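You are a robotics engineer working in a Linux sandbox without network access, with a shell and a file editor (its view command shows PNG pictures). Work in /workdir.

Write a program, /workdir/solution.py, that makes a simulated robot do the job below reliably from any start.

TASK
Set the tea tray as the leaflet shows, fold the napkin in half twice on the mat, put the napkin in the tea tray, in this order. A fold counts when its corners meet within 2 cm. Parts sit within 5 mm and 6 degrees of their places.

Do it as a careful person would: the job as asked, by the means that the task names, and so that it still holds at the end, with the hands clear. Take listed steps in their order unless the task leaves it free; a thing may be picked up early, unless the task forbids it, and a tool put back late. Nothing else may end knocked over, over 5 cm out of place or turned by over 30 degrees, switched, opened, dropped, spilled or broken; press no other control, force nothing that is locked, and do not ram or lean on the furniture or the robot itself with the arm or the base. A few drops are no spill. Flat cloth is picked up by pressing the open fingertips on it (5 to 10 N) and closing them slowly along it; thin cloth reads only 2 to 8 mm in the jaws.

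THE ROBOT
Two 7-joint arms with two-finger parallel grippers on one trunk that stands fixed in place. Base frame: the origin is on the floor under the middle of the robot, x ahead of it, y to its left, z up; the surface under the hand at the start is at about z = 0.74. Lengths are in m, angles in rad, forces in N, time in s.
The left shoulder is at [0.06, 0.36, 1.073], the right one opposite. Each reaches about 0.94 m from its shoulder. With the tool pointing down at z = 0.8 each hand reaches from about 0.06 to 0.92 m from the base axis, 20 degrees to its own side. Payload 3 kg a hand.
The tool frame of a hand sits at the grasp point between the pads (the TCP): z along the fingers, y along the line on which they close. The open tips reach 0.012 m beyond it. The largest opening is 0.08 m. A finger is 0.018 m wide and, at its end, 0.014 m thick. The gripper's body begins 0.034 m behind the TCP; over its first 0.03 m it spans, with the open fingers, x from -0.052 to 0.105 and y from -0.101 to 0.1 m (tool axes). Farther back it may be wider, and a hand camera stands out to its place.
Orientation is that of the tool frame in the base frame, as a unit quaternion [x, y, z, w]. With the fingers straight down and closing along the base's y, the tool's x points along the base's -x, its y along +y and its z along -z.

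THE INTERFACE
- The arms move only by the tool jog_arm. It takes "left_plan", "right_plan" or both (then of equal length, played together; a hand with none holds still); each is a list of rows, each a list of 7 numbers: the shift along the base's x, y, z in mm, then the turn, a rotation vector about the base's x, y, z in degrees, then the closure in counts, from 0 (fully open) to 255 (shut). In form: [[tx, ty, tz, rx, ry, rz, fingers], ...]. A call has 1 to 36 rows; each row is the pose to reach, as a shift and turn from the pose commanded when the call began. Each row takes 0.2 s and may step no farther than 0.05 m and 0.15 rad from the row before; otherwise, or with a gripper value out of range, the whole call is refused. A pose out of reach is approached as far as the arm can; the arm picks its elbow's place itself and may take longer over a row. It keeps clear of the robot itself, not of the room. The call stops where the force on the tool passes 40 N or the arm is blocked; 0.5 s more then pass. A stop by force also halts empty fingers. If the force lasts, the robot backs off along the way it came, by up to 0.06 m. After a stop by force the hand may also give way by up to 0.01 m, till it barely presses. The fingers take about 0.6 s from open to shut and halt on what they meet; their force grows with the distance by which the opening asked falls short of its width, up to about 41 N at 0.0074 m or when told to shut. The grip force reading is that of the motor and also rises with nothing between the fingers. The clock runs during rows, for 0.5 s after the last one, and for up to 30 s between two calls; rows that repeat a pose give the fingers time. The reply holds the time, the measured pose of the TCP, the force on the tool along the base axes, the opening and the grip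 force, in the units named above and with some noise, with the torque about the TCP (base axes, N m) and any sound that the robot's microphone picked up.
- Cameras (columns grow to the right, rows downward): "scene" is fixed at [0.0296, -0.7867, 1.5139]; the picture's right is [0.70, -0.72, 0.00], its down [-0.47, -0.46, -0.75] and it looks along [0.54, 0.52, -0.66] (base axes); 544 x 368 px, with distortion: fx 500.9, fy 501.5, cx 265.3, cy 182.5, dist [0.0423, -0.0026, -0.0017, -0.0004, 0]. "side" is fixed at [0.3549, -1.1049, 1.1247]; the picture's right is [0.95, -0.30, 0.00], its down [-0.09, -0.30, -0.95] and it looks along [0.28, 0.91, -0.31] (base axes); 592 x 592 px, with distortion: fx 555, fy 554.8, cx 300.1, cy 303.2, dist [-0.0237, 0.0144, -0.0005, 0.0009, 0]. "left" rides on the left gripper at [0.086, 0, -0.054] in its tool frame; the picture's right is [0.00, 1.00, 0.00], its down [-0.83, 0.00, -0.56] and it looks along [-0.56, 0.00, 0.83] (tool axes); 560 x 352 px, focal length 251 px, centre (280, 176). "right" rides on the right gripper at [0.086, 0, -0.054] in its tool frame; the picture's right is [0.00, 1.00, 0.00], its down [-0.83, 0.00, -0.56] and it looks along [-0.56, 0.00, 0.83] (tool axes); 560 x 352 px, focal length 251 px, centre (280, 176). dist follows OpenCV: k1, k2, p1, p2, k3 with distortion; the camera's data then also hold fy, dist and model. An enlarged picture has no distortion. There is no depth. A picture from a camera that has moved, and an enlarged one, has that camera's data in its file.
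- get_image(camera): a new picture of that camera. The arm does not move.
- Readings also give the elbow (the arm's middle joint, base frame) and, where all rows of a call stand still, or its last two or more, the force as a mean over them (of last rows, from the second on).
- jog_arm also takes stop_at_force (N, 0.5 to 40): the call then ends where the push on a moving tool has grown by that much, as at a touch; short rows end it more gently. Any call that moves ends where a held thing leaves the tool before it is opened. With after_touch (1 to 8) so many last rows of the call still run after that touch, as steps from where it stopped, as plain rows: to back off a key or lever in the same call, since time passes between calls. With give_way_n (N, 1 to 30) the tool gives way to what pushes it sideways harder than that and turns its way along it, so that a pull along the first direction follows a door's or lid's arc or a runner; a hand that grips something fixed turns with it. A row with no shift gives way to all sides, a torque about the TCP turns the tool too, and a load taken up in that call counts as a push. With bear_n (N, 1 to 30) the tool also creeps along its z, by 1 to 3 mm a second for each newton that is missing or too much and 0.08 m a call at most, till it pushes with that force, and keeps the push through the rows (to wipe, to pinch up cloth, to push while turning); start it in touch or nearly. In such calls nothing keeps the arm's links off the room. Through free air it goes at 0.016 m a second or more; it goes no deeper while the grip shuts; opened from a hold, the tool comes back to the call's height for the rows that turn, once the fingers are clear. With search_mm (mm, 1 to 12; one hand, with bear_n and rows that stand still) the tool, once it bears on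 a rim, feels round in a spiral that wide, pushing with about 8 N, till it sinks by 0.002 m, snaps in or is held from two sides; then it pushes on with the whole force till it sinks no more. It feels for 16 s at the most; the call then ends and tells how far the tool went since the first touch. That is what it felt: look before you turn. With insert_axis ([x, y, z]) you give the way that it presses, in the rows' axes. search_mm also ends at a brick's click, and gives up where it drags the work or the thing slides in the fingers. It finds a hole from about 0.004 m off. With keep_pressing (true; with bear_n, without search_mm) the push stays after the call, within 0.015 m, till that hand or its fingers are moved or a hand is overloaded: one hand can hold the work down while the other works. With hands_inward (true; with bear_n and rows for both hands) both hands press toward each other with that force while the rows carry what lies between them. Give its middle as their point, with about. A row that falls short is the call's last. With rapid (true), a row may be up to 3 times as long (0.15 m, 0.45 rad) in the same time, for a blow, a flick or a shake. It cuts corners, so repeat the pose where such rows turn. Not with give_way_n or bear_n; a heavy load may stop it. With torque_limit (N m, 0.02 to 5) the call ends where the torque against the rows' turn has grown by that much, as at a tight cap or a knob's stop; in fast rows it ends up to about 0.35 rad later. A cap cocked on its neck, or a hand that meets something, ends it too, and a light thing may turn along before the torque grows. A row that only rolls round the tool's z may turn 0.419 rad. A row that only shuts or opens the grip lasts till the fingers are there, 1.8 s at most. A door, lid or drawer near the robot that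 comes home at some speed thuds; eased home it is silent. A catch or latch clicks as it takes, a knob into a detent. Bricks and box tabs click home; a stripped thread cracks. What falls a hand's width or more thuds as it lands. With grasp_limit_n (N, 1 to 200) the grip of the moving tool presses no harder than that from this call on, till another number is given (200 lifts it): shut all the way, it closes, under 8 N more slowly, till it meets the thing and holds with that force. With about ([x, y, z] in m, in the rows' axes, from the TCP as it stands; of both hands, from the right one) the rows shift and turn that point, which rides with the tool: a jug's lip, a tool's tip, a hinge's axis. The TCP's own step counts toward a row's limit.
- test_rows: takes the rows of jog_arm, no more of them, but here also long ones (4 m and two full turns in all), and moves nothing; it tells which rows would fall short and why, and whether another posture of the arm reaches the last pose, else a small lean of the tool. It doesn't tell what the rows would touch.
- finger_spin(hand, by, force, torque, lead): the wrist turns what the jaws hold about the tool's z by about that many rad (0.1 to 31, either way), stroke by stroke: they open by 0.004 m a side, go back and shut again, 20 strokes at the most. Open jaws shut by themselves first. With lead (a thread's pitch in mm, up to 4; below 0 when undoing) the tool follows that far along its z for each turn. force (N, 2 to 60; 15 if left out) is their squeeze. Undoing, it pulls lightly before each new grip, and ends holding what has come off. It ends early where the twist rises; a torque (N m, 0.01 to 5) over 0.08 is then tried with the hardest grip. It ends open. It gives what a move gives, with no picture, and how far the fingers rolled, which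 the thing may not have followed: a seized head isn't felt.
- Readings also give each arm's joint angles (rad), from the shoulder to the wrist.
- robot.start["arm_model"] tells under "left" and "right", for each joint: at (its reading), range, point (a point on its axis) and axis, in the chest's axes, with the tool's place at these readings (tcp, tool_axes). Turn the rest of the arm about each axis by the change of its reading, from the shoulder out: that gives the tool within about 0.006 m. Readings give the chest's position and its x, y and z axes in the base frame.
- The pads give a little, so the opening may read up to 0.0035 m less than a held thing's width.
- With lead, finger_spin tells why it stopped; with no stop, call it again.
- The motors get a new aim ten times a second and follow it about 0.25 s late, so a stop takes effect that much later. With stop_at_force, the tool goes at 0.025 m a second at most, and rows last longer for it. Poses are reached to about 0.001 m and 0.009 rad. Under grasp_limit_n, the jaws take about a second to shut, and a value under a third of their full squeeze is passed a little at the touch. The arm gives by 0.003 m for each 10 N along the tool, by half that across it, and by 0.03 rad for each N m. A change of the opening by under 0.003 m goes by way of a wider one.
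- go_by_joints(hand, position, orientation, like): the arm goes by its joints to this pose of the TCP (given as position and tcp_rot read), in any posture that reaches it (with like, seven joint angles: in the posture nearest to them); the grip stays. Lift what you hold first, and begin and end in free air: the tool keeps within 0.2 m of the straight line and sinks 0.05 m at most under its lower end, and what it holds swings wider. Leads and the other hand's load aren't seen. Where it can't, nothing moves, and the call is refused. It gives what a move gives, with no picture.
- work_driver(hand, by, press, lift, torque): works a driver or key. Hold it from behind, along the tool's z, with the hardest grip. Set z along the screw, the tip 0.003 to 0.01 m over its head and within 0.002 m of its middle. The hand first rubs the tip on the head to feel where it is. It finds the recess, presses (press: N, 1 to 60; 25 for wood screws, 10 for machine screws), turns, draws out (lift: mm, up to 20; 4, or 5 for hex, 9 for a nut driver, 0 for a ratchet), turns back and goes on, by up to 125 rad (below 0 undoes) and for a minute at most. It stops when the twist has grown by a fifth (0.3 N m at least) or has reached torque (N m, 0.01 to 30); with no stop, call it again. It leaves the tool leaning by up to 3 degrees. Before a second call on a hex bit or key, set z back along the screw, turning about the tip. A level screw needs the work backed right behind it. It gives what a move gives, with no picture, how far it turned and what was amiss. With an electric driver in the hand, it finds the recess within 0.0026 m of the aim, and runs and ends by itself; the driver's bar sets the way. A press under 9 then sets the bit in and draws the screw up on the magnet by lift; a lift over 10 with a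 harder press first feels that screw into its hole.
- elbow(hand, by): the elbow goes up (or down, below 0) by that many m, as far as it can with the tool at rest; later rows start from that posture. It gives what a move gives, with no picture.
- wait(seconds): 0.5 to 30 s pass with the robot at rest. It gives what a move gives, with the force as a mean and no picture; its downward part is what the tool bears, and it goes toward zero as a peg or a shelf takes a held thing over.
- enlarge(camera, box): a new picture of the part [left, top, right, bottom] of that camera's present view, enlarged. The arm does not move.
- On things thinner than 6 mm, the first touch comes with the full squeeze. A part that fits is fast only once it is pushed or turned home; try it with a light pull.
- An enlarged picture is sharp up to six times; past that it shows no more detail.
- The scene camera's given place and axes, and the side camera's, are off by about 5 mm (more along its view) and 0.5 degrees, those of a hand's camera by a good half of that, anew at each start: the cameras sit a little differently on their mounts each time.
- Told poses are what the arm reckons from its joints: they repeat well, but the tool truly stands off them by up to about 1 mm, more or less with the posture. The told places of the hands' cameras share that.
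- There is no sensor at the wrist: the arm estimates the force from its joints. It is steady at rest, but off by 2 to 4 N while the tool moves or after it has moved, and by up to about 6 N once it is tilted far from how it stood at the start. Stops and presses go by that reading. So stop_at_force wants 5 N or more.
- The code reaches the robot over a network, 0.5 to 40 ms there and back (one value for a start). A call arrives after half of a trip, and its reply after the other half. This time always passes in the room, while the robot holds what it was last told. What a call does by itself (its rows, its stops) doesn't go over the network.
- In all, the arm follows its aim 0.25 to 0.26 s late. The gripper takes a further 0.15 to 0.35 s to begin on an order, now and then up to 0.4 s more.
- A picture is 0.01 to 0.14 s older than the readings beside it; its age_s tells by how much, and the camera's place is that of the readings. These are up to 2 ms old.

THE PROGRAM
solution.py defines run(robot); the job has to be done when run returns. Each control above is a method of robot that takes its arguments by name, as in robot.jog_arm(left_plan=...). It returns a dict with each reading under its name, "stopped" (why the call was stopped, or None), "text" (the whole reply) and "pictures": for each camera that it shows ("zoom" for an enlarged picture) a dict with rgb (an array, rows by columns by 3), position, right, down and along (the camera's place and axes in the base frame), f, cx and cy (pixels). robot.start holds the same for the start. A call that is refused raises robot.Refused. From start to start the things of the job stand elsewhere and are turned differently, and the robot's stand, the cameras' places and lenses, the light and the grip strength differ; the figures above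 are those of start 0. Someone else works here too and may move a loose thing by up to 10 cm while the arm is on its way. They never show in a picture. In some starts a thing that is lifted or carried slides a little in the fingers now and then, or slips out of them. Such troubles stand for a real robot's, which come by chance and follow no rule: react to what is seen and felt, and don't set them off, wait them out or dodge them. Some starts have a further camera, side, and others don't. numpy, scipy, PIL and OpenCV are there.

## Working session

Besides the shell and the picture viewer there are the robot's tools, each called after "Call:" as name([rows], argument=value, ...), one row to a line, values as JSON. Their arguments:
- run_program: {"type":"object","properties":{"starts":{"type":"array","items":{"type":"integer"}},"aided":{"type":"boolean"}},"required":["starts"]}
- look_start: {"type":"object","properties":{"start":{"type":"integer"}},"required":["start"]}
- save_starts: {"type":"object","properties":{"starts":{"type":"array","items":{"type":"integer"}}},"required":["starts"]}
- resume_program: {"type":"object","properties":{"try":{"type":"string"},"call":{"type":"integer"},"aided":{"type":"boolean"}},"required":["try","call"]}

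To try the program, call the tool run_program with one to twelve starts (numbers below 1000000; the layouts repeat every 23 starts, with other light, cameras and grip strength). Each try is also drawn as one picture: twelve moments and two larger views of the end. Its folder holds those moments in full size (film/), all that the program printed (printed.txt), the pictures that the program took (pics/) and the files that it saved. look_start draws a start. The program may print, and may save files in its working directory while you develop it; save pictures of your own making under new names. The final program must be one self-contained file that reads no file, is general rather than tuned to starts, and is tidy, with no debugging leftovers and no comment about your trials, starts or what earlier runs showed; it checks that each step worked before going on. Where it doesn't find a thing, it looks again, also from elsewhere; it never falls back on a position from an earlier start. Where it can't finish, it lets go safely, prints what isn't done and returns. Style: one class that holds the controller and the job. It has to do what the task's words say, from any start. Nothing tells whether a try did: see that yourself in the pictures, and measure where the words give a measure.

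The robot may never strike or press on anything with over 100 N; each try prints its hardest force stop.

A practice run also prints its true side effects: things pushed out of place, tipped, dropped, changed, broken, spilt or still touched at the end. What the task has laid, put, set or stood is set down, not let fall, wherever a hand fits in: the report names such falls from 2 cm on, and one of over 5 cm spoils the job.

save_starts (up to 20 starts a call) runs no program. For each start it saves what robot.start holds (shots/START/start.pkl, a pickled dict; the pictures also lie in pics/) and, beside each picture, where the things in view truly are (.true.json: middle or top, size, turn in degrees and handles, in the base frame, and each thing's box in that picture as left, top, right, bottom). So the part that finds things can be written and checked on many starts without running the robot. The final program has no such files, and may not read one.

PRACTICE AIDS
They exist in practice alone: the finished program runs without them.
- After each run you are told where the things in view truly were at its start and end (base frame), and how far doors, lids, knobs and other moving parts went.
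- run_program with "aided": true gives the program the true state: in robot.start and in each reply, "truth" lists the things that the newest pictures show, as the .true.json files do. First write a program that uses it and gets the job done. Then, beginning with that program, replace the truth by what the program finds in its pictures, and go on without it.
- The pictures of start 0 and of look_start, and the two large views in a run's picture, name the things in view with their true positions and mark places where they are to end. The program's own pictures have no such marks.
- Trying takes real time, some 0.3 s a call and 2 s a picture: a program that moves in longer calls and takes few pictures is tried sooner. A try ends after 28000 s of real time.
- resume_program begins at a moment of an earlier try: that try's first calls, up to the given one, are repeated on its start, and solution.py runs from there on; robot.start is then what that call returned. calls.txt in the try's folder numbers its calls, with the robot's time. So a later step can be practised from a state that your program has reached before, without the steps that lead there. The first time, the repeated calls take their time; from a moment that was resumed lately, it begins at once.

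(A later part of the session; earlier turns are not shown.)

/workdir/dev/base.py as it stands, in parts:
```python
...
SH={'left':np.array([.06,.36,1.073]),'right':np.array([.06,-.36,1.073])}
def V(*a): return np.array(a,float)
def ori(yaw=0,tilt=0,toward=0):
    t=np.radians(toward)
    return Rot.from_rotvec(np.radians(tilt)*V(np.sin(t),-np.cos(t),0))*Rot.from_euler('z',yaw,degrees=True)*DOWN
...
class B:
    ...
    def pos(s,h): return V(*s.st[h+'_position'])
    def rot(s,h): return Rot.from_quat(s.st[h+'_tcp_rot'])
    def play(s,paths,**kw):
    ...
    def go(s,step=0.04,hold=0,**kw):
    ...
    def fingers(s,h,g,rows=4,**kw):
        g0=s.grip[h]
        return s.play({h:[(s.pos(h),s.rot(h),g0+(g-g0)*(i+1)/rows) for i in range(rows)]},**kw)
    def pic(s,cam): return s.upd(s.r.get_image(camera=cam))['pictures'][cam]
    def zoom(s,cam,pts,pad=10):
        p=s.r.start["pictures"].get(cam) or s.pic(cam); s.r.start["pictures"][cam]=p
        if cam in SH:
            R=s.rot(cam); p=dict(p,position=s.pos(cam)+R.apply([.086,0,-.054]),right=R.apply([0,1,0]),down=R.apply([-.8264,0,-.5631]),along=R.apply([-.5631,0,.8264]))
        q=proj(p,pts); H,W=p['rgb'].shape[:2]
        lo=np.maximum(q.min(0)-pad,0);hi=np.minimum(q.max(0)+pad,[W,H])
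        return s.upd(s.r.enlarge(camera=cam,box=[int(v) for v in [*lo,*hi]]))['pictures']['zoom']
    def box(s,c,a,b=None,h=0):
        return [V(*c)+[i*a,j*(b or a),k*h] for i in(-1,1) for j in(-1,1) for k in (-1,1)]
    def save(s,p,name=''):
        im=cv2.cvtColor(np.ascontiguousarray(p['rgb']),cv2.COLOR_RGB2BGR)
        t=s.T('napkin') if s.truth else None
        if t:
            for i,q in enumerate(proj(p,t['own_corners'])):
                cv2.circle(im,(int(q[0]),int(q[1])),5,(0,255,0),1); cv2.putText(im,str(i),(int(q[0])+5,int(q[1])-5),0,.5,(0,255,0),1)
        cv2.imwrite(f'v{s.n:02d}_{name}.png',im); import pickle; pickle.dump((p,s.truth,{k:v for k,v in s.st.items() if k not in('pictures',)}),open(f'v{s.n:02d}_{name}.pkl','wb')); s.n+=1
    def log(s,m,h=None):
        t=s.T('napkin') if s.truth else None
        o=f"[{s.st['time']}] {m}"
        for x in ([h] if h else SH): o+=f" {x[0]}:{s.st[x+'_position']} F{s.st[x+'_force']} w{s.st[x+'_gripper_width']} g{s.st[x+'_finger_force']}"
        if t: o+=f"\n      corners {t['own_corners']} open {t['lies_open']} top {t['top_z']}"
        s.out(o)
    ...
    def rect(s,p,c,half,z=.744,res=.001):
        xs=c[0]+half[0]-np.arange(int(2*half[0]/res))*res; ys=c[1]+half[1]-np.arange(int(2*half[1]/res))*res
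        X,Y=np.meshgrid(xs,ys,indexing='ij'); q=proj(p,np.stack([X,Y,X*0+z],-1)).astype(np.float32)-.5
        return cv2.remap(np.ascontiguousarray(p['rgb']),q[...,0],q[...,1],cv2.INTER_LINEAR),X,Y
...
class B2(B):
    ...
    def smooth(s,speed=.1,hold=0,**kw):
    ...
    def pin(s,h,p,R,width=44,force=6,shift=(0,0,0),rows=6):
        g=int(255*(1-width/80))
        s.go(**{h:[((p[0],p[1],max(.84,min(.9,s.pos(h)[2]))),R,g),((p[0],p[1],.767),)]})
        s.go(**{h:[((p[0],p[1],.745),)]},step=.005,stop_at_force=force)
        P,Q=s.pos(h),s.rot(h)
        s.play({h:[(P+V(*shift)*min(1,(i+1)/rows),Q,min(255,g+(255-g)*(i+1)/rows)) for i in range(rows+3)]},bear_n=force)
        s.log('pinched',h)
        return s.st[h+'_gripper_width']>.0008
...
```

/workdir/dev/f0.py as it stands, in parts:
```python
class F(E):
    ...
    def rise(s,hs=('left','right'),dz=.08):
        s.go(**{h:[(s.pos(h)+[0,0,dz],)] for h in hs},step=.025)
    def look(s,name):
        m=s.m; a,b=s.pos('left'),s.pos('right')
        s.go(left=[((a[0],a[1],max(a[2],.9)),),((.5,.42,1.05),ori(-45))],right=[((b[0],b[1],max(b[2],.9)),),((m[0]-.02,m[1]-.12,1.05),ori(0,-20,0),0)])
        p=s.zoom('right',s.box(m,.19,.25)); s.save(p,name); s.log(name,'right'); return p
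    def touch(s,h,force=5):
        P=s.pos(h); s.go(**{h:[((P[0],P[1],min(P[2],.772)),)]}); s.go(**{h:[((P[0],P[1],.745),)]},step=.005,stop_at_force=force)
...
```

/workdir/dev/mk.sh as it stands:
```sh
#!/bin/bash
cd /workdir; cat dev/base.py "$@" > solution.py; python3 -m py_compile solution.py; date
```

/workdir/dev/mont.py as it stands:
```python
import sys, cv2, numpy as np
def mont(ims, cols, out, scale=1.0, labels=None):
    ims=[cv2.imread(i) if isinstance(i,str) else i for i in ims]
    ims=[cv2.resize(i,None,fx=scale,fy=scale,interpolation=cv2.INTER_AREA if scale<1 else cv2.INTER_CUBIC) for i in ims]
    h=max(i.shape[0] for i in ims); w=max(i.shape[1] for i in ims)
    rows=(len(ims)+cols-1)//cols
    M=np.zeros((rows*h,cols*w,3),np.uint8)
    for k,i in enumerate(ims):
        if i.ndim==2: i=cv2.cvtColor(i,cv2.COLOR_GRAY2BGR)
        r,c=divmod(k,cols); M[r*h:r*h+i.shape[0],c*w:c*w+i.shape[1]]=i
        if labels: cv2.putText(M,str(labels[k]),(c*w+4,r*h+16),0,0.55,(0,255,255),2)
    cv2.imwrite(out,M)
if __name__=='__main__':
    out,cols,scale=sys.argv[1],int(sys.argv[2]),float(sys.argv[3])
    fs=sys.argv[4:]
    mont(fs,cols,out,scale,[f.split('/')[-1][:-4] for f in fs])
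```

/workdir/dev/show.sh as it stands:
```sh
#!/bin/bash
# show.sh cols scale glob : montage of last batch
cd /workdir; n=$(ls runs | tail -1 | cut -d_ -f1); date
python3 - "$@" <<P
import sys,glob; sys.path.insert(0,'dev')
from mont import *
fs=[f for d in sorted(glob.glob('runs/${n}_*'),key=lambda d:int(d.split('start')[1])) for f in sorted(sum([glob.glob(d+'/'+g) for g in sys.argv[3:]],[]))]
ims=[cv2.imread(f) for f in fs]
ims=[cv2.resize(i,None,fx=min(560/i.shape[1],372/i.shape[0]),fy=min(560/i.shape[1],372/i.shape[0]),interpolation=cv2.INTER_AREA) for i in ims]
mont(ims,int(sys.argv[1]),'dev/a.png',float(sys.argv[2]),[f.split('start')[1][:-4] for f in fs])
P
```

View /workdir/dev/a.png

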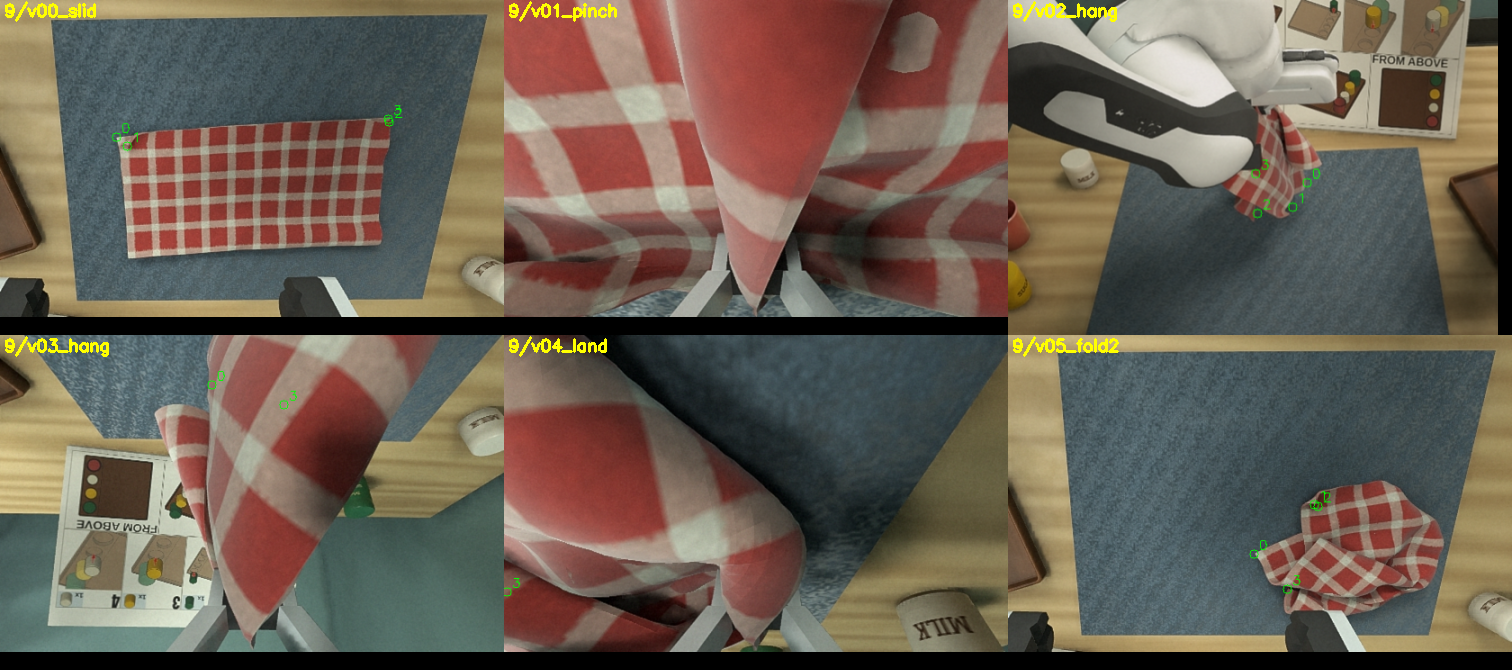

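```bash
cd /workdir; cat runs/018_start9/calls.txt | sed -n 101,116p | tr '\n' ';'; python3 - <<'P'
import pickle,cv2,numpy as np,sys
exec(open('dev/base.py').read())
p,t,st=pickle.load(open('runs/018_start9/v00_slid.pkl','rb'))
im,X,Y=B.rect(None,p,(.52,.095),(.12,.22),z=.748,res=.001)
m=im[...,0].astype(int)>im[...,2]+5
for j in (100,180,220,260,340): print(Y[0,j].round(3),X[m[:,j],0].min().round(3),X[m[:,j],0].max().round(3))
for i in (40,100,160): print(X[i,0].round(3),Y[0,m[i]].min().round(3),Y[0,m[i]].max().round(3))
P
cat > dev/f2.py <<'P'
def run(robot):
    s=F(robot); m=s.m
    y=.085
    s.go(right=[((.45,-.25,.92),ori(90,35,90))],left=[((.6,.2,1.0),ori(-180))])
    s.pin('left',(.617,y),ori(-180,-12,0),76,force=7,rows=10)
    s.save(s.pic('left'),'pinch'); s.save(s.zoom('scene',s.box([.54,y,.77],.1,.17,.03)),'pinch'); s.save(s.zoom('right',s.box([.54,y,.77],.1,.17,.03)),'pinch')
    s.smooth(left=[((.615,y,.79),)],speed=.05)
    s.log('up','left'); s.save(s.zoom('scene',s.box([.54,y,.77],.1,.17,.03)),'up');s.save(s.zoom('right',s.box([.54,y,.77],.1,.17,.03)),'up')
P
dev/mk.sh dev/f0.py dev/f2.py
```

```text
101 235.5 s enlarge;102 238.9 s jog_arm;103 241.7 s jog_arm;104 242.4 s jog_arm;105 244.0 s jog_arm;106 244.7 s jog_arm;107 246.3 s jog_arm;108 248.6 s jog_arm;109 250.0 s jog_arm;110 253.5 s jog_arm;111 253.5 s get_image;112 253.5 s enlarge;113 256.1 s jog_arm;114 258.3 s jog_arm;115 259.7 s jog_arm;116 266.0 s jog_arm;0.215 0.449 0.617
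0.135 0.451 0.619
0.095 0.454 0.621
0.055 0.456 0.624
-0.025 0.461 0.631
0.6 -0.076 0.268
0.54 -0.077 0.256
0.48 -0.082 0.256
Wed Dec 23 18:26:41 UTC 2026
```

```bash
cd /workdir; sed -i 's/y=.085/y=.092/; s/(.617,y)/(.613,y)/; s/(.615,y,.79)/(.611,y,.79)/' dev/f2.py; dev/mk.sh dev/f0.py dev/f2.py
```

```text
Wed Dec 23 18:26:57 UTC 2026
```

Call:
resume_program(try="018_start9", call=112, aided=true)

```text
start 9: the program ran to its end; ended at 272 s after 12 calls; force stops 0; side effects: tray napkin is still touched; picture: runs/019_start9/film.png
truly, at the start (base frame, m): tea tray middle [0.512, -0.371, 0.751], turned -162.0 degrees; tea caddy middle [0.826, 0.295, 0.776], turned -46.0 degrees; sugar tin middle [0.432, 0.463, 0.767], turned 3.0 degrees; milk powder tin middle [0.66, 0.414, 0.765], turned -51.0 degrees; enamel cup middle [0.539, 0.498, 0.771], turned 101.0 degrees; napkin middle [0.502, 0.113, 0.76], its own corners [[0.448, 0.207, 0.744], [0.479, 0.094, 0.744], [0.543, -0.033, 0.744], [0.547, 0.193, 0.744]], 31% lying open; mat top [0.52, 0.095, 0.743], turned -90.0 degrees; tea tray top [0.548, -0.36, 0.746], turned -162.0 degrees; tea tray leaflet middle [0.849, -0.033, 0.873], turned -99.0 degrees
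truly, at the end (base frame, m): tea tray middle [0.512, -0.371, 0.751], turned -162.0 degrees; tea caddy middle [0.826, 0.295, 0.776], turned -46.0 degrees; sugar tin middle [0.432, 0.463, 0.767], turned 3.0 degrees; milk powder tin middle [0.66, 0.414, 0.765], turned -51.0 degrees; enamel cup middle [0.539, 0.498, 0.771], turned 101.0 degrees; napkin middle [0.549, 0.089, 0.753], its own corners [[0.498, -0.078, 0.744], [0.511, -0.053, 0.759], [0.482, 0.244, 0.744], [0.476, 0.243, 0.744]], 44% lying open; mat top [0.52, 0.095, 0.743], turned -90.0 degrees; tea tray top [0.548, -0.36, 0.746], turned -162.0 degrees; tea tray leaflet middle [0.849, -0.033, 0.873], turned -99.0 degrees
```

```bash
cd /workdir; dev/show.sh 3 0.9 'v*.png'; grep -v stopped runs/019*/log.txt | cut -c1-200
```

```text
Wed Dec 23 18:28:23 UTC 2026
[270.0] pinched l:[0.6139, 0.0911, 0.7578] F[0.8, -0.7, 7.2] w0.0042 g3.5
      corners [[0.493, -0.081, 0.745], [0.507, -0.057, 0.759], [0.48, 0.246, 0.744], [0.473, 0.246, 0.744]] open 0.45 top 0.775
[271.7] up l:[0.6096, 0.0931, 0.7868] F[0.1, -1.3, -0.7] w0.0029 g21.7
      corners [[0.498, -0.078, 0.744], [0.511, -0.052, 0.759], [0.482, 0.244, 0.744], [0.476, 0.243, 0.744]] open 0.44 top 0.801
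```

View /workdir/dev/a.png

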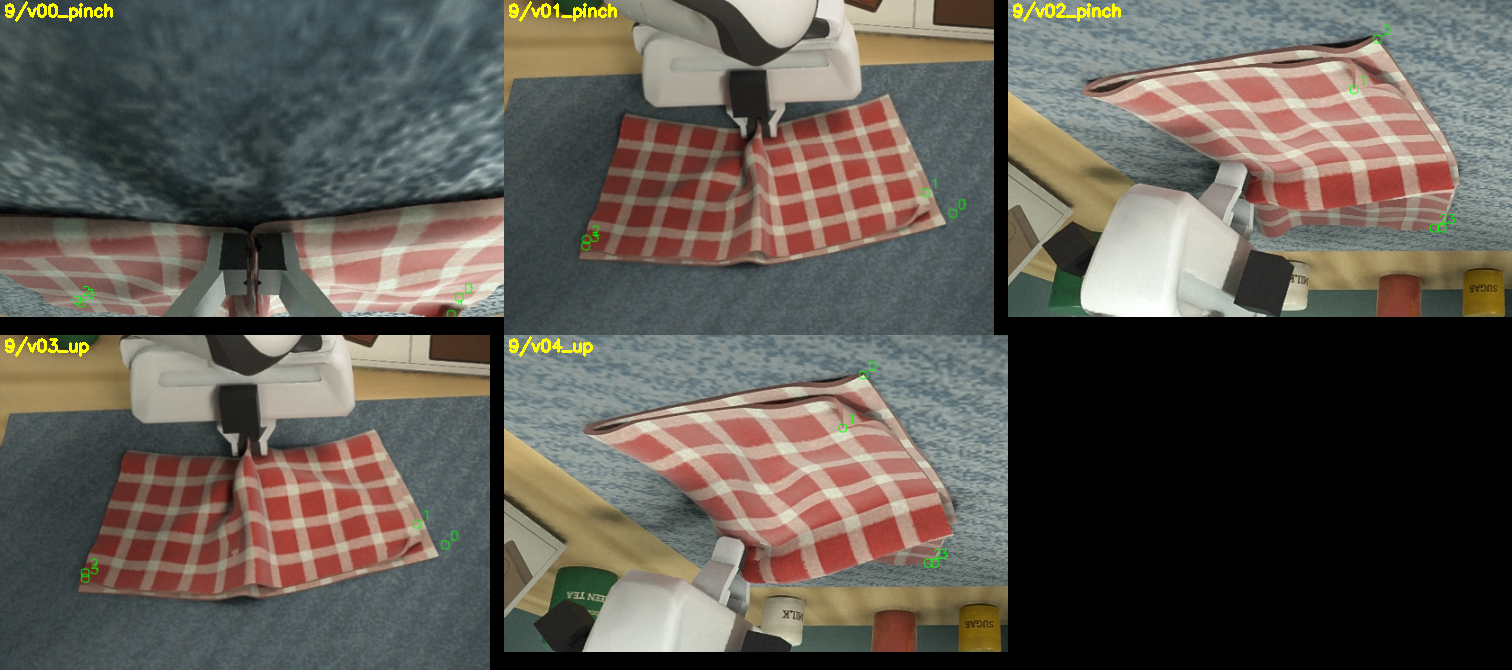

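```bash
cd /workdir; tail -3 runs/019_start9/calls.txt; cat > dev/f2.py <<'P'
def run(robot):
    s=F(robot); m=s.m
    y=.092
    def shots(n,z):
        s.log(n,'left'); s.save(s.zoom('scene',s.box([.54,y,z],.1,.17,.1)),n);s.save(s.zoom('right',s.box([.54,y,z],.12,.1,.12)),n)
    s.go(right=[((.52,-.25,.92),ori(90,55,90))])
    s.smooth(left=[((.59,y,.85),ori(-180,-30,0))],speed=.05,hold=3); shots('a',.8)
    s.smooth(left=[((.58,y,.99),ori(-180,-30,0))],speed=.05,hold=3); shots('b',.87)
    s.smooth(left=[((.58,y-.04,.97),),((.58,y+.03,.90),),((.58,y+.17,.775),ori(-180,-10,0))],speed=.08)
    s.log('landed'); shots('c',.8)
    s.fingers('left',120); s.rise(('left',))
    s.go(left=[((.55,.3,.95),ori(-90))])
    s.look('fold2')
P
dev/mk.sh dev/f0.py dev/f2.py
```

```text
122 271.7 s jog_arm
123 271.7 s enlarge
124 271.8 s enlarge
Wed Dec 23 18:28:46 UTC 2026
```

Call:
resume_program(try="019_start9", call=124, aided=true)

```text
start 9: the program ran to its end; ended at 301 s after 17 calls; force stops 0; side effects: none; picture: runs/020_start9/film.png
truly, at the start (base frame, m): tea tray middle [0.512, -0.371, 0.751], turned -162.0 degrees; tea caddy middle [0.826, 0.295, 0.776], turned -46.0 degrees; sugar tin middle [0.432, 0.463, 0.767], turned 3.0 degrees; milk powder tin middle [0.66, 0.414, 0.765], turned -51.0 degrees; enamel cup middle [0.539, 0.498, 0.771], turned 101.0 degrees; napkin middle [0.502, 0.113, 0.76], its own corners [[0.448, 0.207, 0.744], [0.479, 0.094, 0.744], [0.543, -0.033, 0.744], [0.547, 0.193, 0.744]], 31% lying open; mat top [0.52, 0.095, 0.743], turned -90.0 degrees; tea tray top [0.548, -0.36, 0.746], turned -162.0 degrees; tea tray leaflet middle [0.849, -0.033, 0.873], turned -99.0 degrees
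truly, at the end (base frame, m): tea tray middle [0.512, -0.371, 0.751], turned -162.0 degrees; tea caddy middle [0.826, 0.295, 0.776], turned -46.0 degrees; sugar tin middle [0.432, 0.463, 0.767], turned 3.0 degrees; milk powder tin middle [0.66, 0.414, 0.765], turned -51.0 degrees; enamel cup middle [0.539, 0.498, 0.771], turned 101.0 degrees; napkin middle [0.553, 0.197, 0.761], its own corners [[0.615, 0.078, 0.744], [0.603, 0.1, 0.762], [0.557, 0.154, 0.759], [0.569, 0.14, 0.744]], 18% lying open; mat top [0.52, 0.095, 0.743], turned -90.0 degrees; tea tray top [0.548, -0.36, 0.746], turned -162.0 degrees; tea tray leaflet middle [0.849, -0.033, 0.873], turned -99.0 degrees
```

```bash
cd /workdir; dev/show.sh 4 0.8 'v*.png'; grep -v stopped runs/020*/log.txt | cut -c1-200
```

```text
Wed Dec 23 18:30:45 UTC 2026
[275.6] a l:[0.5903, 0.0919, 0.8503] F[1.9, 1.7, -2.0] w0.0029 g21.8
      corners [[0.506, -0.052, 0.744], [0.512, -0.028, 0.756], [0.493, 0.202, 0.744], [0.486, 0.201, 0.744]] open 0.27 top 0.871
[280.1] b l:[0.5799, 0.0921, 0.9901] F[2.3, 1.5, -0.8] w0.0029 g22.2
      corners [[0.576, 0.036, 0.801], [0.565, 0.03, 0.833], [0.531, 0.136, 0.815], [0.524, 0.127, 0.813]] open 0.1 top 1.011
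[285.1] landed l:[0.5795, 0.2622, 0.7748] F[1.2, 2.4, -1.3] w0.0029 g22.0 r:[0.5201, -0.2503, 0.9199] F[-1.3, -0.7, 0.3] w0.08 g0.1
      corners [[0.617, 0.085, 0.744], [0.606, 0.106, 0.767], [0.557, 0.155, 0.761], [0.568, 0.142, 0.748]] open 0.17 top 0.788
[285.1] c l:[0.5795, 0.2622, 0.7748] F[1.2, 2.4, -1.3] w0.0029 g22.0
      corners [[0.617, 0.085, 0.744], [0.606, 0.106, 0.767], [0.557, 0.155, 0.761], [0.568, 0.142, 0.748]] open 0.17 top 0.788
[300.6] fold2 r:[0.4997, -0.0253, 1.0502] F[0.4, -0.4, 0.6] w0.08 g0.0
      corners [[0.615, 0.078, 0.744], [0.603, 0.1, 0.762], [0.557, 0.154, 0.759], [0.569, 0.14, 0.744]] open 0.18 top 0.792
```

View /workdir/dev/a.png

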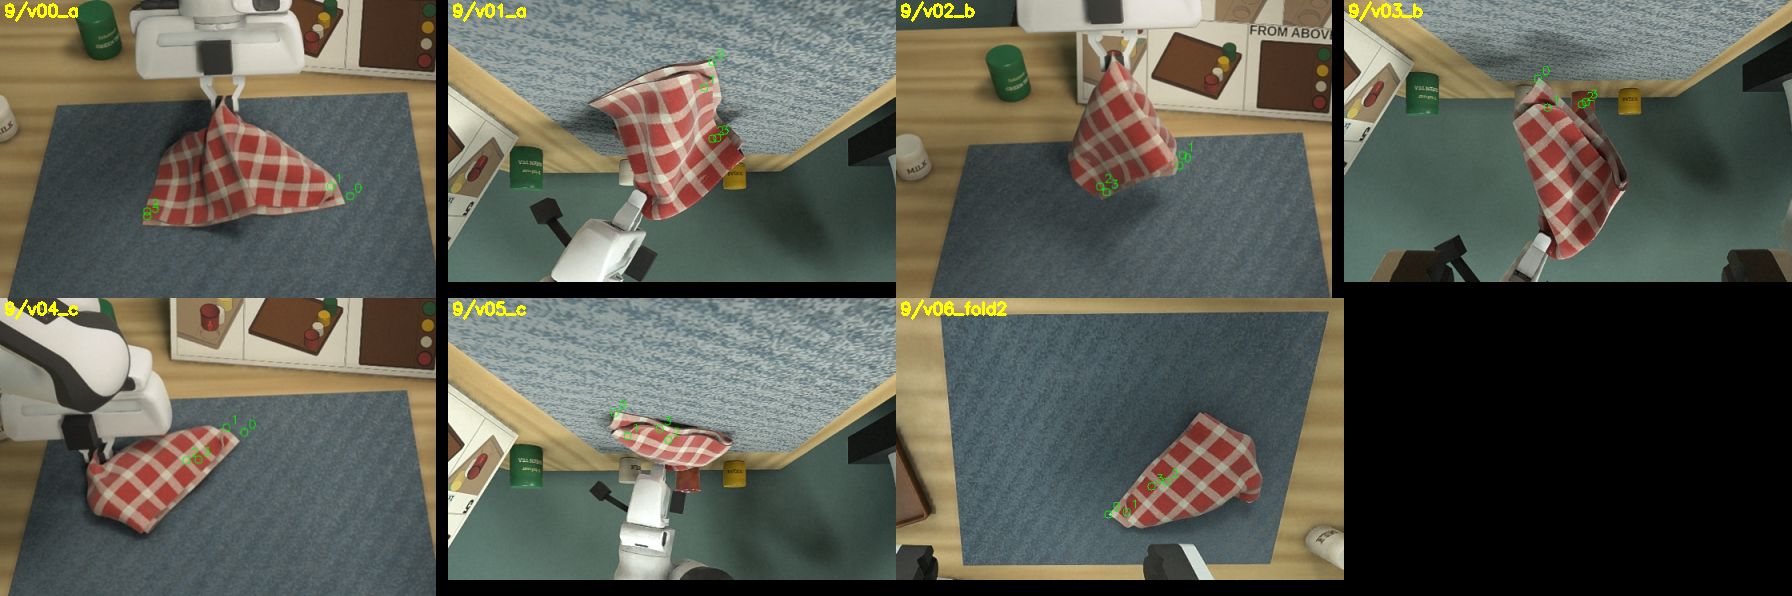

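```bash
cd /workdir; cat > dev/f2.py <<'P'
def run(robot):
    s=F(robot); m=s.m
    y=.092
    def shots(n,z):
        s.log(n); s.save(s.zoom('scene',s.box([.54,y,z],.1,.17,.08)),n);s.save(s.pic('right'),n)
    s.smooth(left=[((.60,y,.84),ori(-180,-30,0))],speed=.05,hold=3)
    s.go(right=[((.42,-.15,.90),ori(0,15,0),0),((.42,y,.83),)],stop_at_force=None) if 0 else s.go(right=[((.42,-.15,.90),ori(0,15,0),0),((.43,y,.82),)])
    shots('a',.8)
    s.go(right=[((.485,y,.80),),((.485,y,.764),)],step=.015); shots('b',.8)
    s.fingers('right',255,8); shots('c',.8)
    s.smooth(left=[((.61,y,.85),ori(-180,-20,0)),((.615,y,.93),)],right=[((.475,y,.85),ori(0,20,0)),((.475,y,.93),)],speed=.06,hold=3); shots('d',.85)
    s.smooth(left=[((.615,y+.05,.89),),((.615,y+.17,.775),ori(-180,-15,0))],right=[((.475,y+.05,.89),),((.475,y+.17,.775),ori(0,15,0))],speed=.07)
    s.log('landed'); s.save(s.pic('right'),'e')
    s.play({h:[(s.pos(h),s.rot(h),255-i*20) for i in range(1,7)] for h in SH})
    s.rise()
    s.go(left=[((.6,.35,.95),ori(-90))],right=[((.45,.05,.95),)])
    s.look('fold2')
P
dev/mk.sh dev/f0.py dev/f2.py
```

```text
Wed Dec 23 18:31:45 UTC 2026
```

Call:
resume_program(try="019_start9", call=124, aided=true)

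```text
start 9: the program ran to its end; ended at 313 s after 22 calls; force stops 0; side effects: none; picture: runs/021_start9/film.png
truly, at the start (base frame, m): tea tray middle [0.512, -0.371, 0.751], turned -162.0 degrees; tea caddy middle [0.826, 0.295, 0.776], turned -46.0 degrees; sugar tin middle [0.432, 0.463, 0.767], turned 3.0 degrees; milk powder tin middle [0.66, 0.414, 0.765], turned -51.0 degrees; enamel cup middle [0.539, 0.498, 0.771], turned 101.0 degrees; napkin middle [0.502, 0.113, 0.76], its own corners [[0.448, 0.207, 0.744], [0.479, 0.094, 0.744], [0.543, -0.033, 0.744], [0.547, 0.193, 0.744]], 31% lying open; mat top [0.52, 0.095, 0.743], turned -90.0 degrees; tea tray top [0.548, -0.36, 0.746], turned -162.0 degrees; tea tray leaflet middle [0.849, -0.033, 0.873], turned -99.0 degrees
truly, at the end (base frame, m): tea tray middle [0.512, -0.371, 0.751], turned -162.0 degrees; tea caddy middle [0.826, 0.295, 0.776], turned -46.0 degrees; sugar tin middle [0.432, 0.463, 0.767], turned 3.0 degrees; milk powder tin middle [0.66, 0.414, 0.765], turned -51.0 degrees; enamel cup middle [0.539, 0.498, 0.771], turned 101.0 degrees; napkin middle [0.54, 0.231, 0.752], its own corners [[0.467, 0.127, 0.744], [0.507, 0.118, 0.755], [0.468, 0.195, 0.744], [0.487, 0.192, 0.744]], 28% lying open; mat top [0.52, 0.095, 0.743], turned -90.0 degrees; tea tray top [0.548, -0.36, 0.746], turned -162.0 degrees; tea tray leaflet middle [0.849, -0.033, 0.873], turned -99.0 degrees
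```

```bash
cd /workdir; dev/show.sh 4 0.8 'v*.png'; cut -c1-200 runs/021*/log.txt
```

```text
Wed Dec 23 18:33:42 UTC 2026
[279.9] a l:[0.5997, 0.0919, 0.8403] F[3.7, 1.8, 0.1] w0.0029 g22.2 r:[0.4308, 0.0915, 0.8209] F[-2.7, -0.9, -1.6] w0.08 g0.1
      corners [[0.504, -0.053, 0.744], [0.513, -0.029, 0.756], [0.492, 0.207, 0.744], [0.486, 0.207, 0.744]] open 0.3 top 0.861
[281.9] b l:[0.5997, 0.0919, 0.8403] F[3.6, 0.9, -0.4] w0.0029 g22.0 r:[0.4843, 0.0921, 0.7636] F[-0.5, 1.2, 0.4] w0.08 g0.1
      corners [[0.504, -0.052, 0.744], [0.513, -0.028, 0.757], [0.492, 0.206, 0.744], [0.486, 0.206, 0.744]] open 0.29 top 0.861
[291.1] c l:[0.5997, 0.0919, 0.8403] F[3.0, 1.5, -1.3] w0.0029 g21.6 r:[0.4844, 0.0922, 0.7634] F[-2.1, 0.9, 1.5] w0.0038 g6.1
      corners [[0.501, -0.046, 0.744], [0.513, -0.025, 0.757], [0.482, 0.174, 0.744], [0.477, 0.172, 0.744]] open 0.25 top 0.861
[295.3] d l:[0.6149, 0.0918, 0.9299] F[1.4, -0.4, -1.5] w0.0029 g22.2 r:[0.4751, 0.0918, 0.9291] F[-0.5, -0.6, -0.1] w0.0038 g6.0
      corners [[0.483, 0.072, 0.786], [0.493, 0.045, 0.797], [0.474, 0.063, 0.833], [0.491, 0.084, 0.826]] open 0.1 top 0.961
[299.5] landed l:[0.6153, 0.2627, 0.7752] F[1.2, 0.6, 0.7] w0.0029 g21.7 r:[0.4743, 0.2623, 0.7755] F[-0.2, -0.9, -0.4] w0.0038 g6.3
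      corners [[0.467, 0.127, 0.744], [0.509, 0.12, 0.757], [0.467, 0.195, 0.744], [0.486, 0.192, 0.744]] open 0.24 top 0.805
[313.2] fold2 r:[0.4998, -0.0254, 1.0501] F[0.9, -0.3, 0.8] w0.08 g0.0
      corners [[0.467, 0.127, 0.744], [0.507, 0.118, 0.755], [0.468, 0.195, 0.744], [0.487, 0.192, 0.744]] open 0.28 top 0.775
```

View /workdir/dev/a.png

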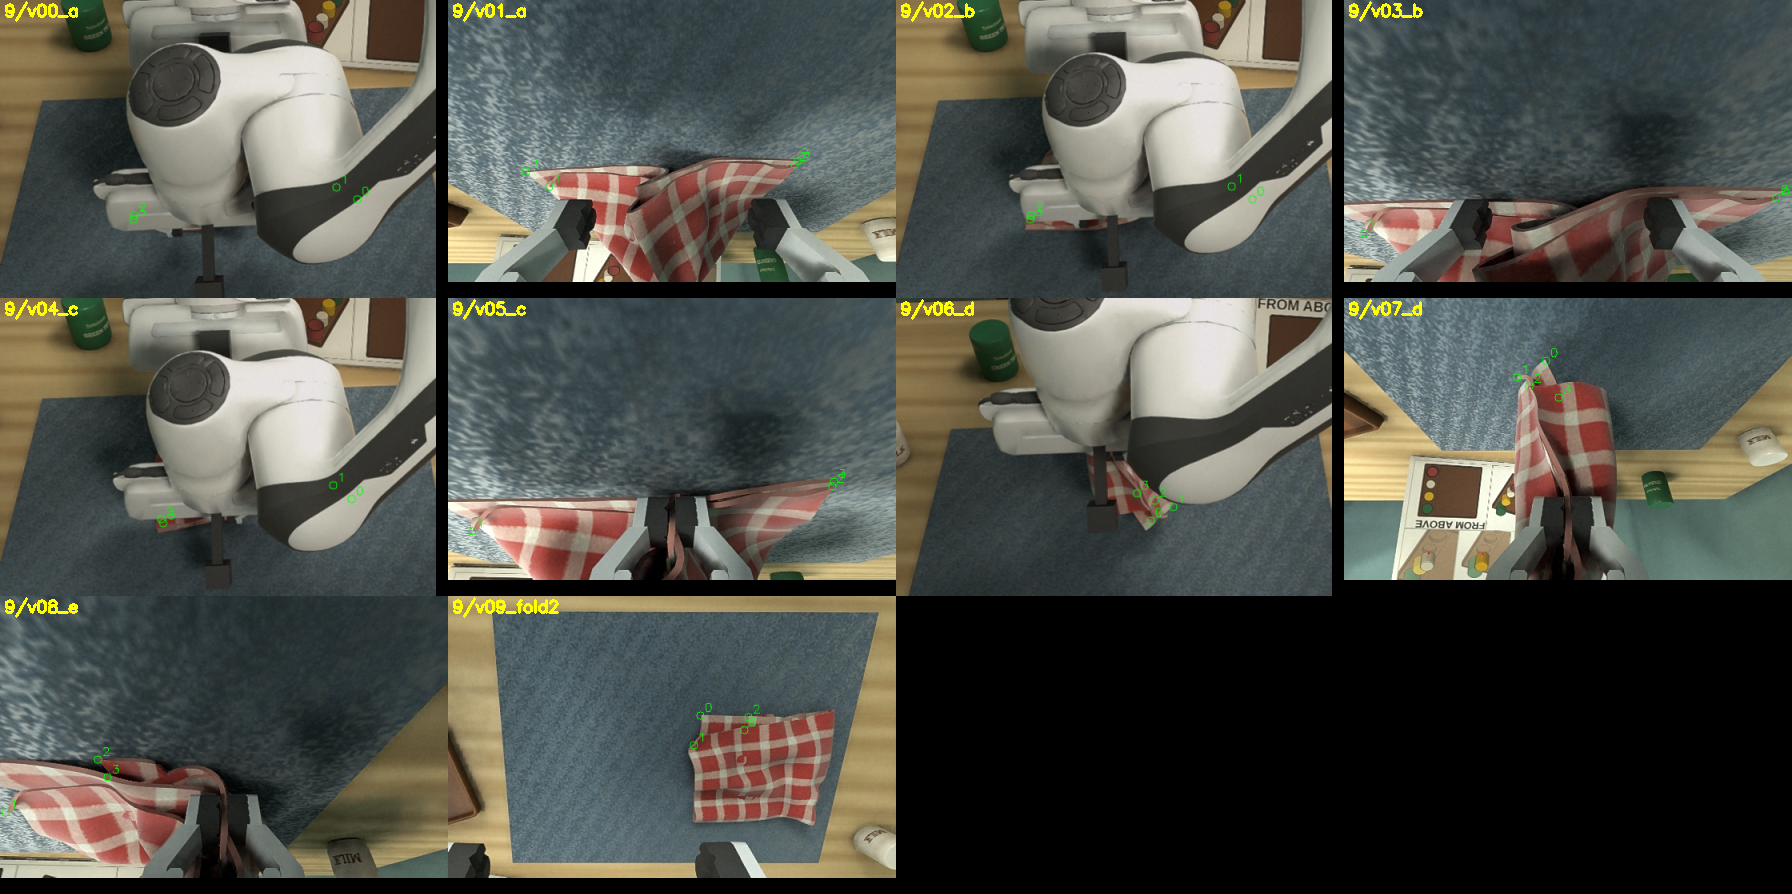

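```bash
cd /workdir; cat > dev/f2.py <<'P'
def run(robot):
    s=F(robot); m=s.m
    y=.092
    def shots(n,z=0):
        s.log(n); s.save(s.pic('right'),n)
    s.go(right=[((.42,-.15,.90),ori(0,15,0),0),((.45,y,.80),)])
    shots('a')
    s.smooth(left=[((.611,y,.787),ori(-180,-30,0))],speed=.05,hold=2); shots('a')
    s.smooth(left=[((.611,y,.805),)],speed=.05,hold=2); shots('a')
    C=s.C(); yy=(C[0,1]+C[3,1])/2
    s.go(right=[((.478,yy,.79),),((.478,yy,.762),)],step=.015); shots('b')
    s.play({'right':[(s.pos('right')+[0,0,.0002*i],s.rot('right'),min(255,32*i)) for i in range(1,11)]}); shots('c')
    s.smooth(left=[((.612,y,.83),ori(-180,-20,0)),((.612,y,.93),)],right=[((.475,y,.83),ori(0,20,0)),((.475,y,.93),)],speed=.06,hold=3); shots('d')
    s.smooth(left=[((.612,y+.05,.89),),((.612,y+.17,.775),ori(-180,-15,0))],right=[((.475,y+.05,.89),),((.475,y+.17,.775),ori(0,15,0))],speed=.07)
    s.log('landed'); s.save(s.pic('right'),'e')
    s.play({h:[(s.pos(h)+[0,0,.0002*i],s.rot(h),255-i*20) for i in range(1,7)] for h in SH})
    s.rise()
    s.go(left=[((.6,.35,.95),ori(-90))],right=[((.45,.05,.95),)])
    s.look('fold2')
P
dev/mk.sh dev/f0.py dev/f2.py
```

```text
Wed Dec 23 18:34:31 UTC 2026
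```

Call:
resume_program(try="019_start9", call=124, aided=true)

```text
start 9: the program ran to its end; ended at 326 s after 20 calls; force stops 0; side effects: none; picture: runs/022_start9/film.png
truly, at the start (base frame, m): tea tray middle [0.512, -0.371, 0.751], turned -162.0 degrees; tea caddy middle [0.826, 0.295, 0.776], turned -46.0 degrees; sugar tin middle [0.432, 0.463, 0.767], turned 3.0 degrees; milk powder tin middle [0.66, 0.414, 0.765], turned -51.0 degrees; enamel cup middle [0.539, 0.498, 0.771], turned 101.0 degrees; napkin middle [0.502, 0.113, 0.76], its own corners [[0.448, 0.207, 0.744], [0.479, 0.094, 0.744], [0.543, -0.033, 0.744], [0.547, 0.193, 0.744]], 31% lying open; mat top [0.52, 0.095, 0.743], turned -90.0 degrees; tea tray top [0.548, -0.36, 0.746], turned -162.0 degrees; tea tray leaflet middle [0.849, -0.033, 0.873], turned -99.0 degrees
truly, at the end (base frame, m): tea tray middle [0.512, -0.371, 0.751], turned -162.0 degrees; tea caddy middle [0.826, 0.295, 0.776], turned -46.0 degrees; sugar tin middle [0.432, 0.463, 0.767], turned 3.0 degrees; milk powder tin middle [0.66, 0.414, 0.765], turned -51.0 degrees; enamel cup middle [0.539, 0.498, 0.771], turned 101.0 degrees; napkin middle [0.542, 0.227, 0.755], its own corners [[0.472, 0.116, 0.744], [0.476, 0.156, 0.758], [0.475, 0.181, 0.744], [0.496, 0.171, 0.744]], 26% lying open; mat top [0.52, 0.095, 0.743], turned -90.0 degrees; tea tray top [0.548, -0.36, 0.746], turned -162.0 degrees; tea tray leaflet middle [0.849, -0.033, 0.873], turned -99.0 degrees
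```

```bash
cd /workdir; dev/show.sh 4 0.8 'v*.png'; cut -c1-200 runs/022*/log.txt
```

```text
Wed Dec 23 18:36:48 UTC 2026
[277.0] a l:[0.6097, 0.0932, 0.7866] F[2.7, 1.0, -2.2] w0.0029 g22.2 r:[0.4498, 0.0916, 0.7998] F[-0.8, -0.7, 0.2] w0.08 g0.1
      corners [[0.498, -0.078, 0.744], [0.511, -0.052, 0.759], [0.483, 0.243, 0.744], [0.476, 0.243, 0.744]] open 0.44 top 0.801
[279.0] a l:[0.6107, 0.0922, 0.7873] F[5.7, 2.6, -0.6] w0.0029 g21.5 r:[0.45, 0.0914, 0.8003] F[-0.8, -0.3, 0.1] w0.08 g0.0
      corners [[0.498, -0.076, 0.744], [0.511, -0.05, 0.759], [0.485, 0.238, 0.744], [0.478, 0.238, 0.744]] open 0.41 top 0.809
[280.5] a l:[0.6111, 0.0922, 0.8048] F[1.5, -0.5, -2.3] w0.0029 g21.6 r:[0.45, 0.0915, 0.8003] F[-1.1, -0.3, 0.4] w0.08 g0.0
      corners [[0.5, -0.07, 0.744], [0.513, -0.043, 0.759], [0.488, 0.229, 0.744], [0.481, 0.228, 0.744]] open 0.38 top 0.826
[282.1] b l:[0.6111, 0.0922, 0.8048] F[2.7, 1.2, -2.4] w0.0029 g21.9 r:[0.4779, 0.0798, 0.7618] F[-0.2, 1.1, 0.2] w0.08 g0.1
      corners [[0.5, -0.07, 0.744], [0.513, -0.043, 0.759], [0.488, 0.227, 0.744], [0.481, 0.226, 0.744]] open 0.38 top 0.826
[304.4] c l:[0.6112, 0.0923, 0.8048] F[2.1, 0.8, -0.9] w0.0029 g21.9 r:[0.478, 0.0794, 0.7635] F[-0.8, 0.5, 0.5] w0.0035 g7.7
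      corners [[0.499, -0.065, 0.744], [0.508, -0.029, 0.758], [0.472, 0.195, 0.745], [0.467, 0.195, 0.744]] open 0.35 top 0.826
[308.6] d l:[0.6118, 0.0913, 0.9299] F[0.5, 0.2, -1.4] w0.0029 g21.7 r:[0.4745, 0.0919, 0.9301] F[-1.2, -1.4, -0.6] w0.0035 g7.0
      corners [[0.487, 0.087, 0.768], [0.484, 0.081, 0.814], [0.453, 0.104, 0.809], [0.488, 0.097, 0.803]] open 0.11 top 0.961
[312.8] landed l:[0.6119, 0.2627, 0.7751] F[0.2, -0.6, 1.2] w0.0029 g22.0 r:[0.4754, 0.2619, 0.7751] F[-3.8, -0.7, -0.9] w0.0035 g6.8
      corners [[0.472, 0.116, 0.744], [0.476, 0.158, 0.758], [0.475, 0.181, 0.744], [0.495, 0.172, 0.744]] open 0.24 top 0.808
[326.4] fold2 r:[0.4996, -0.0247, 1.0494] F[0.8, 0.1, -0.5] w0.0797 g0.0
      corners [[0.472, 0.116, 0.744], [0.476, 0.156, 0.758], [0.475, 0.181, 0.744], [0.496, 0.171, 0.744]] open 0.26 top 0.797
```

View /workdir/dev/a.png

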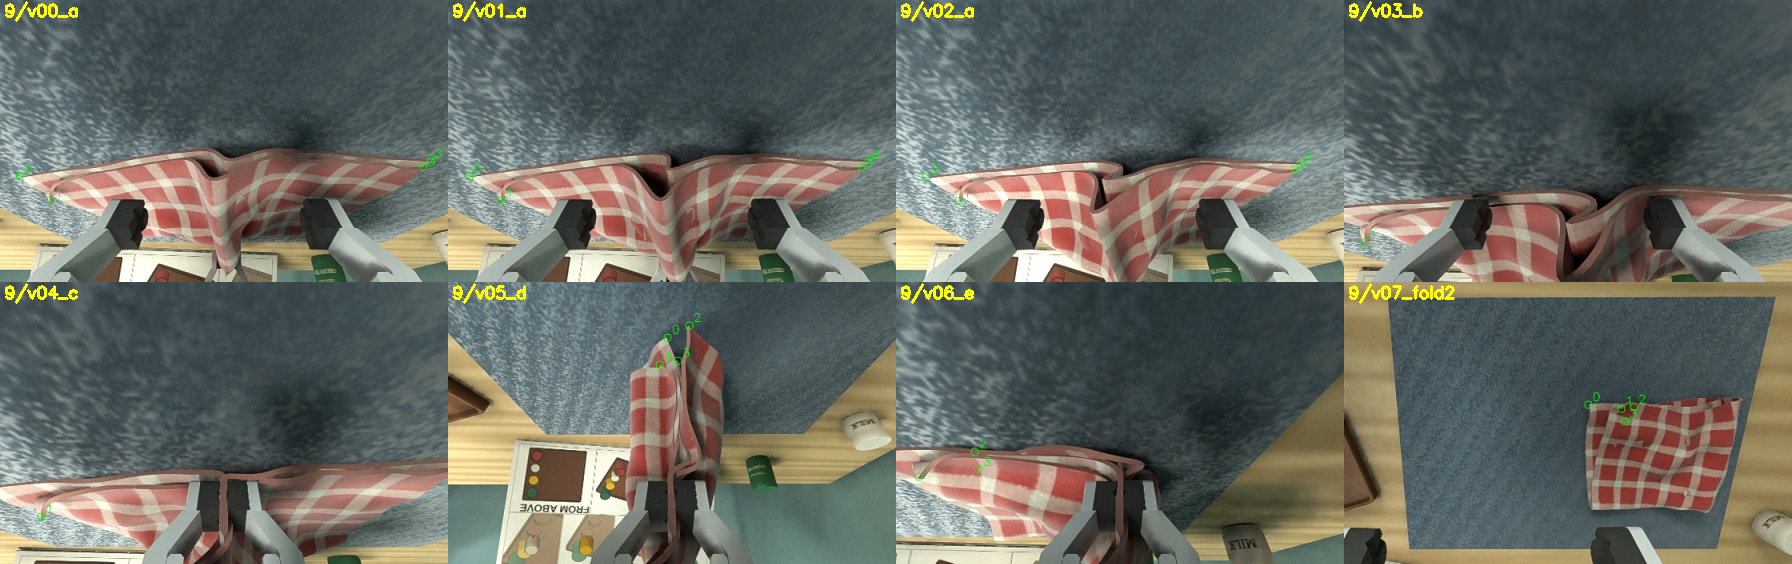

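```bash
cd /workdir; cat > dev/f2.py <<'P'
def run(robot):
    s=F(robot); m=s.m
    c=s.C()[1] if s.truth else V(.479,-.069,.759)
    c=V(.479,-.069,.755)
    s.go(left=[((.5,.4,1.05),ori(-90))])
    for yaw in (0,90,160):
        s.go(right=[((c[0]+.03*np.cos(np.radians(yaw)),c[1]+.03*np.sin(np.radians(yaw)),.83),ori(yaw),0)])
        s.save(s.zoom('right',s.box(c,.035,.035,.01)),'c')
    s.go(right=[((c[0]+.04,c[1]+.04,.82),ori(45),255)])
    s.touch('right'); P=s.pos('right')
    s.go(right=[(P+[0,0,.004],),(P+[-.075,-.075,.003],),(P+[-.075,-.075,.05],)],step=.008)
    s.log('wiped')
    s.go(right=[((c[0]+.03,c[1]+.03,.83),ori(45),0)]); s.save(s.zoom('right',s.box(c,.035,.035,.01)),'c')
    s.log('after')
P
dev/mk.sh dev/f0.py dev/f2.py
```

```text
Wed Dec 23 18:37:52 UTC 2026
```

Call:
resume_program(try="018_start9", call=112, aided=true)

```text
start 9: the program ran to its end; ended at 275 s after 14 calls; force stops 0; side effects: none; picture: runs/023_start9/film.png
truly, at the start (base frame, m): tea tray middle [0.512, -0.371, 0.751], turned -162.0 degrees; tea caddy middle [0.826, 0.295, 0.776], turned -46.0 degrees; sugar tin middle [0.432, 0.463, 0.767], turned 3.0 degrees; milk powder tin middle [0.66, 0.414, 0.765], turned -51.0 degrees; enamel cup middle [0.539, 0.498, 0.771], turned 101.0 degrees; napkin middle [0.502, 0.113, 0.76], its own corners [[0.448, 0.207, 0.744], [0.479, 0.094, 0.744], [0.543, -0.033, 0.744], [0.547, 0.193, 0.744]], 31% lying open; mat top [0.52, 0.095, 0.743], turned -90.0 degrees; tea tray top [0.548, -0.36, 0.746], turned -162.0 degrees; tea tray leaflet middle [0.849, -0.033, 0.873], turned -99.0 degrees
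truly, at the end (base frame, m): tea tray middle [0.512, -0.371, 0.751], turned -162.0 degrees; tea caddy middle [0.826, 0.295, 0.776], turned -46.0 degrees; sugar tin middle [0.432, 0.463, 0.767], turned 3.0 degrees; milk powder tin middle [0.66, 0.414, 0.765], turned -51.0 degrees; enamel cup middle [0.539, 0.498, 0.771], turned 101.0 degrees; napkin middle [0.536, 0.088, 0.745], its own corners [[0.47, -0.085, 0.744], [0.47, -0.075, 0.759], [0.452, 0.253, 0.744], [0.449, 0.252, 0.744]], 50% lying open; mat top [0.52, 0.095, 0.743], turned -90.0 degrees; tea tray top [0.548, -0.36, 0.746], turned -162.0 degrees; tea tray leaflet middle [0.849, -0.033, 0.873], turned -99.0 degrees
```

```bash
cd /workdir; dev/show.sh 4 0.8 'v*.png'; cut -c1-200 runs/023*/log.txt
```

```text
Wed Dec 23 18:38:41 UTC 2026
  stopped: stopped in row 5 (right hand): the force on the tool changed by as much as was asked; the 
[274.0] wiped l:[0.4996, 0.4006, 1.0501] F[0.2, -1.2, -0.3] w0.0174 g0.0 r:[0.4449, -0.1043, 0.8072] F[0.2, -0.3, -1.2] w0.0 g15.6
      corners [[0.47, -0.085, 0.744], [0.47, -0.075, 0.759], [0.452, 0.253, 0.744], [0.449, 0.252, 0.744]] open 0.5 top 0.759
[275.1] after l:[0.4993, 0.4007, 1.0503] F[0.7, -0.3, -0.2] w0.0174 g0.1 r:[0.5089, -0.0381, 0.8301] F[-0.9, -2.0, 0.6] w0.08 g0.1
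      corners [[0.47, -0.085, 0.744], [0.47, -0.075, 0.759], [0.452, 0.253, 0.744], [0.449, 0.252, 0.744]] open 0.5 top 0.759
```

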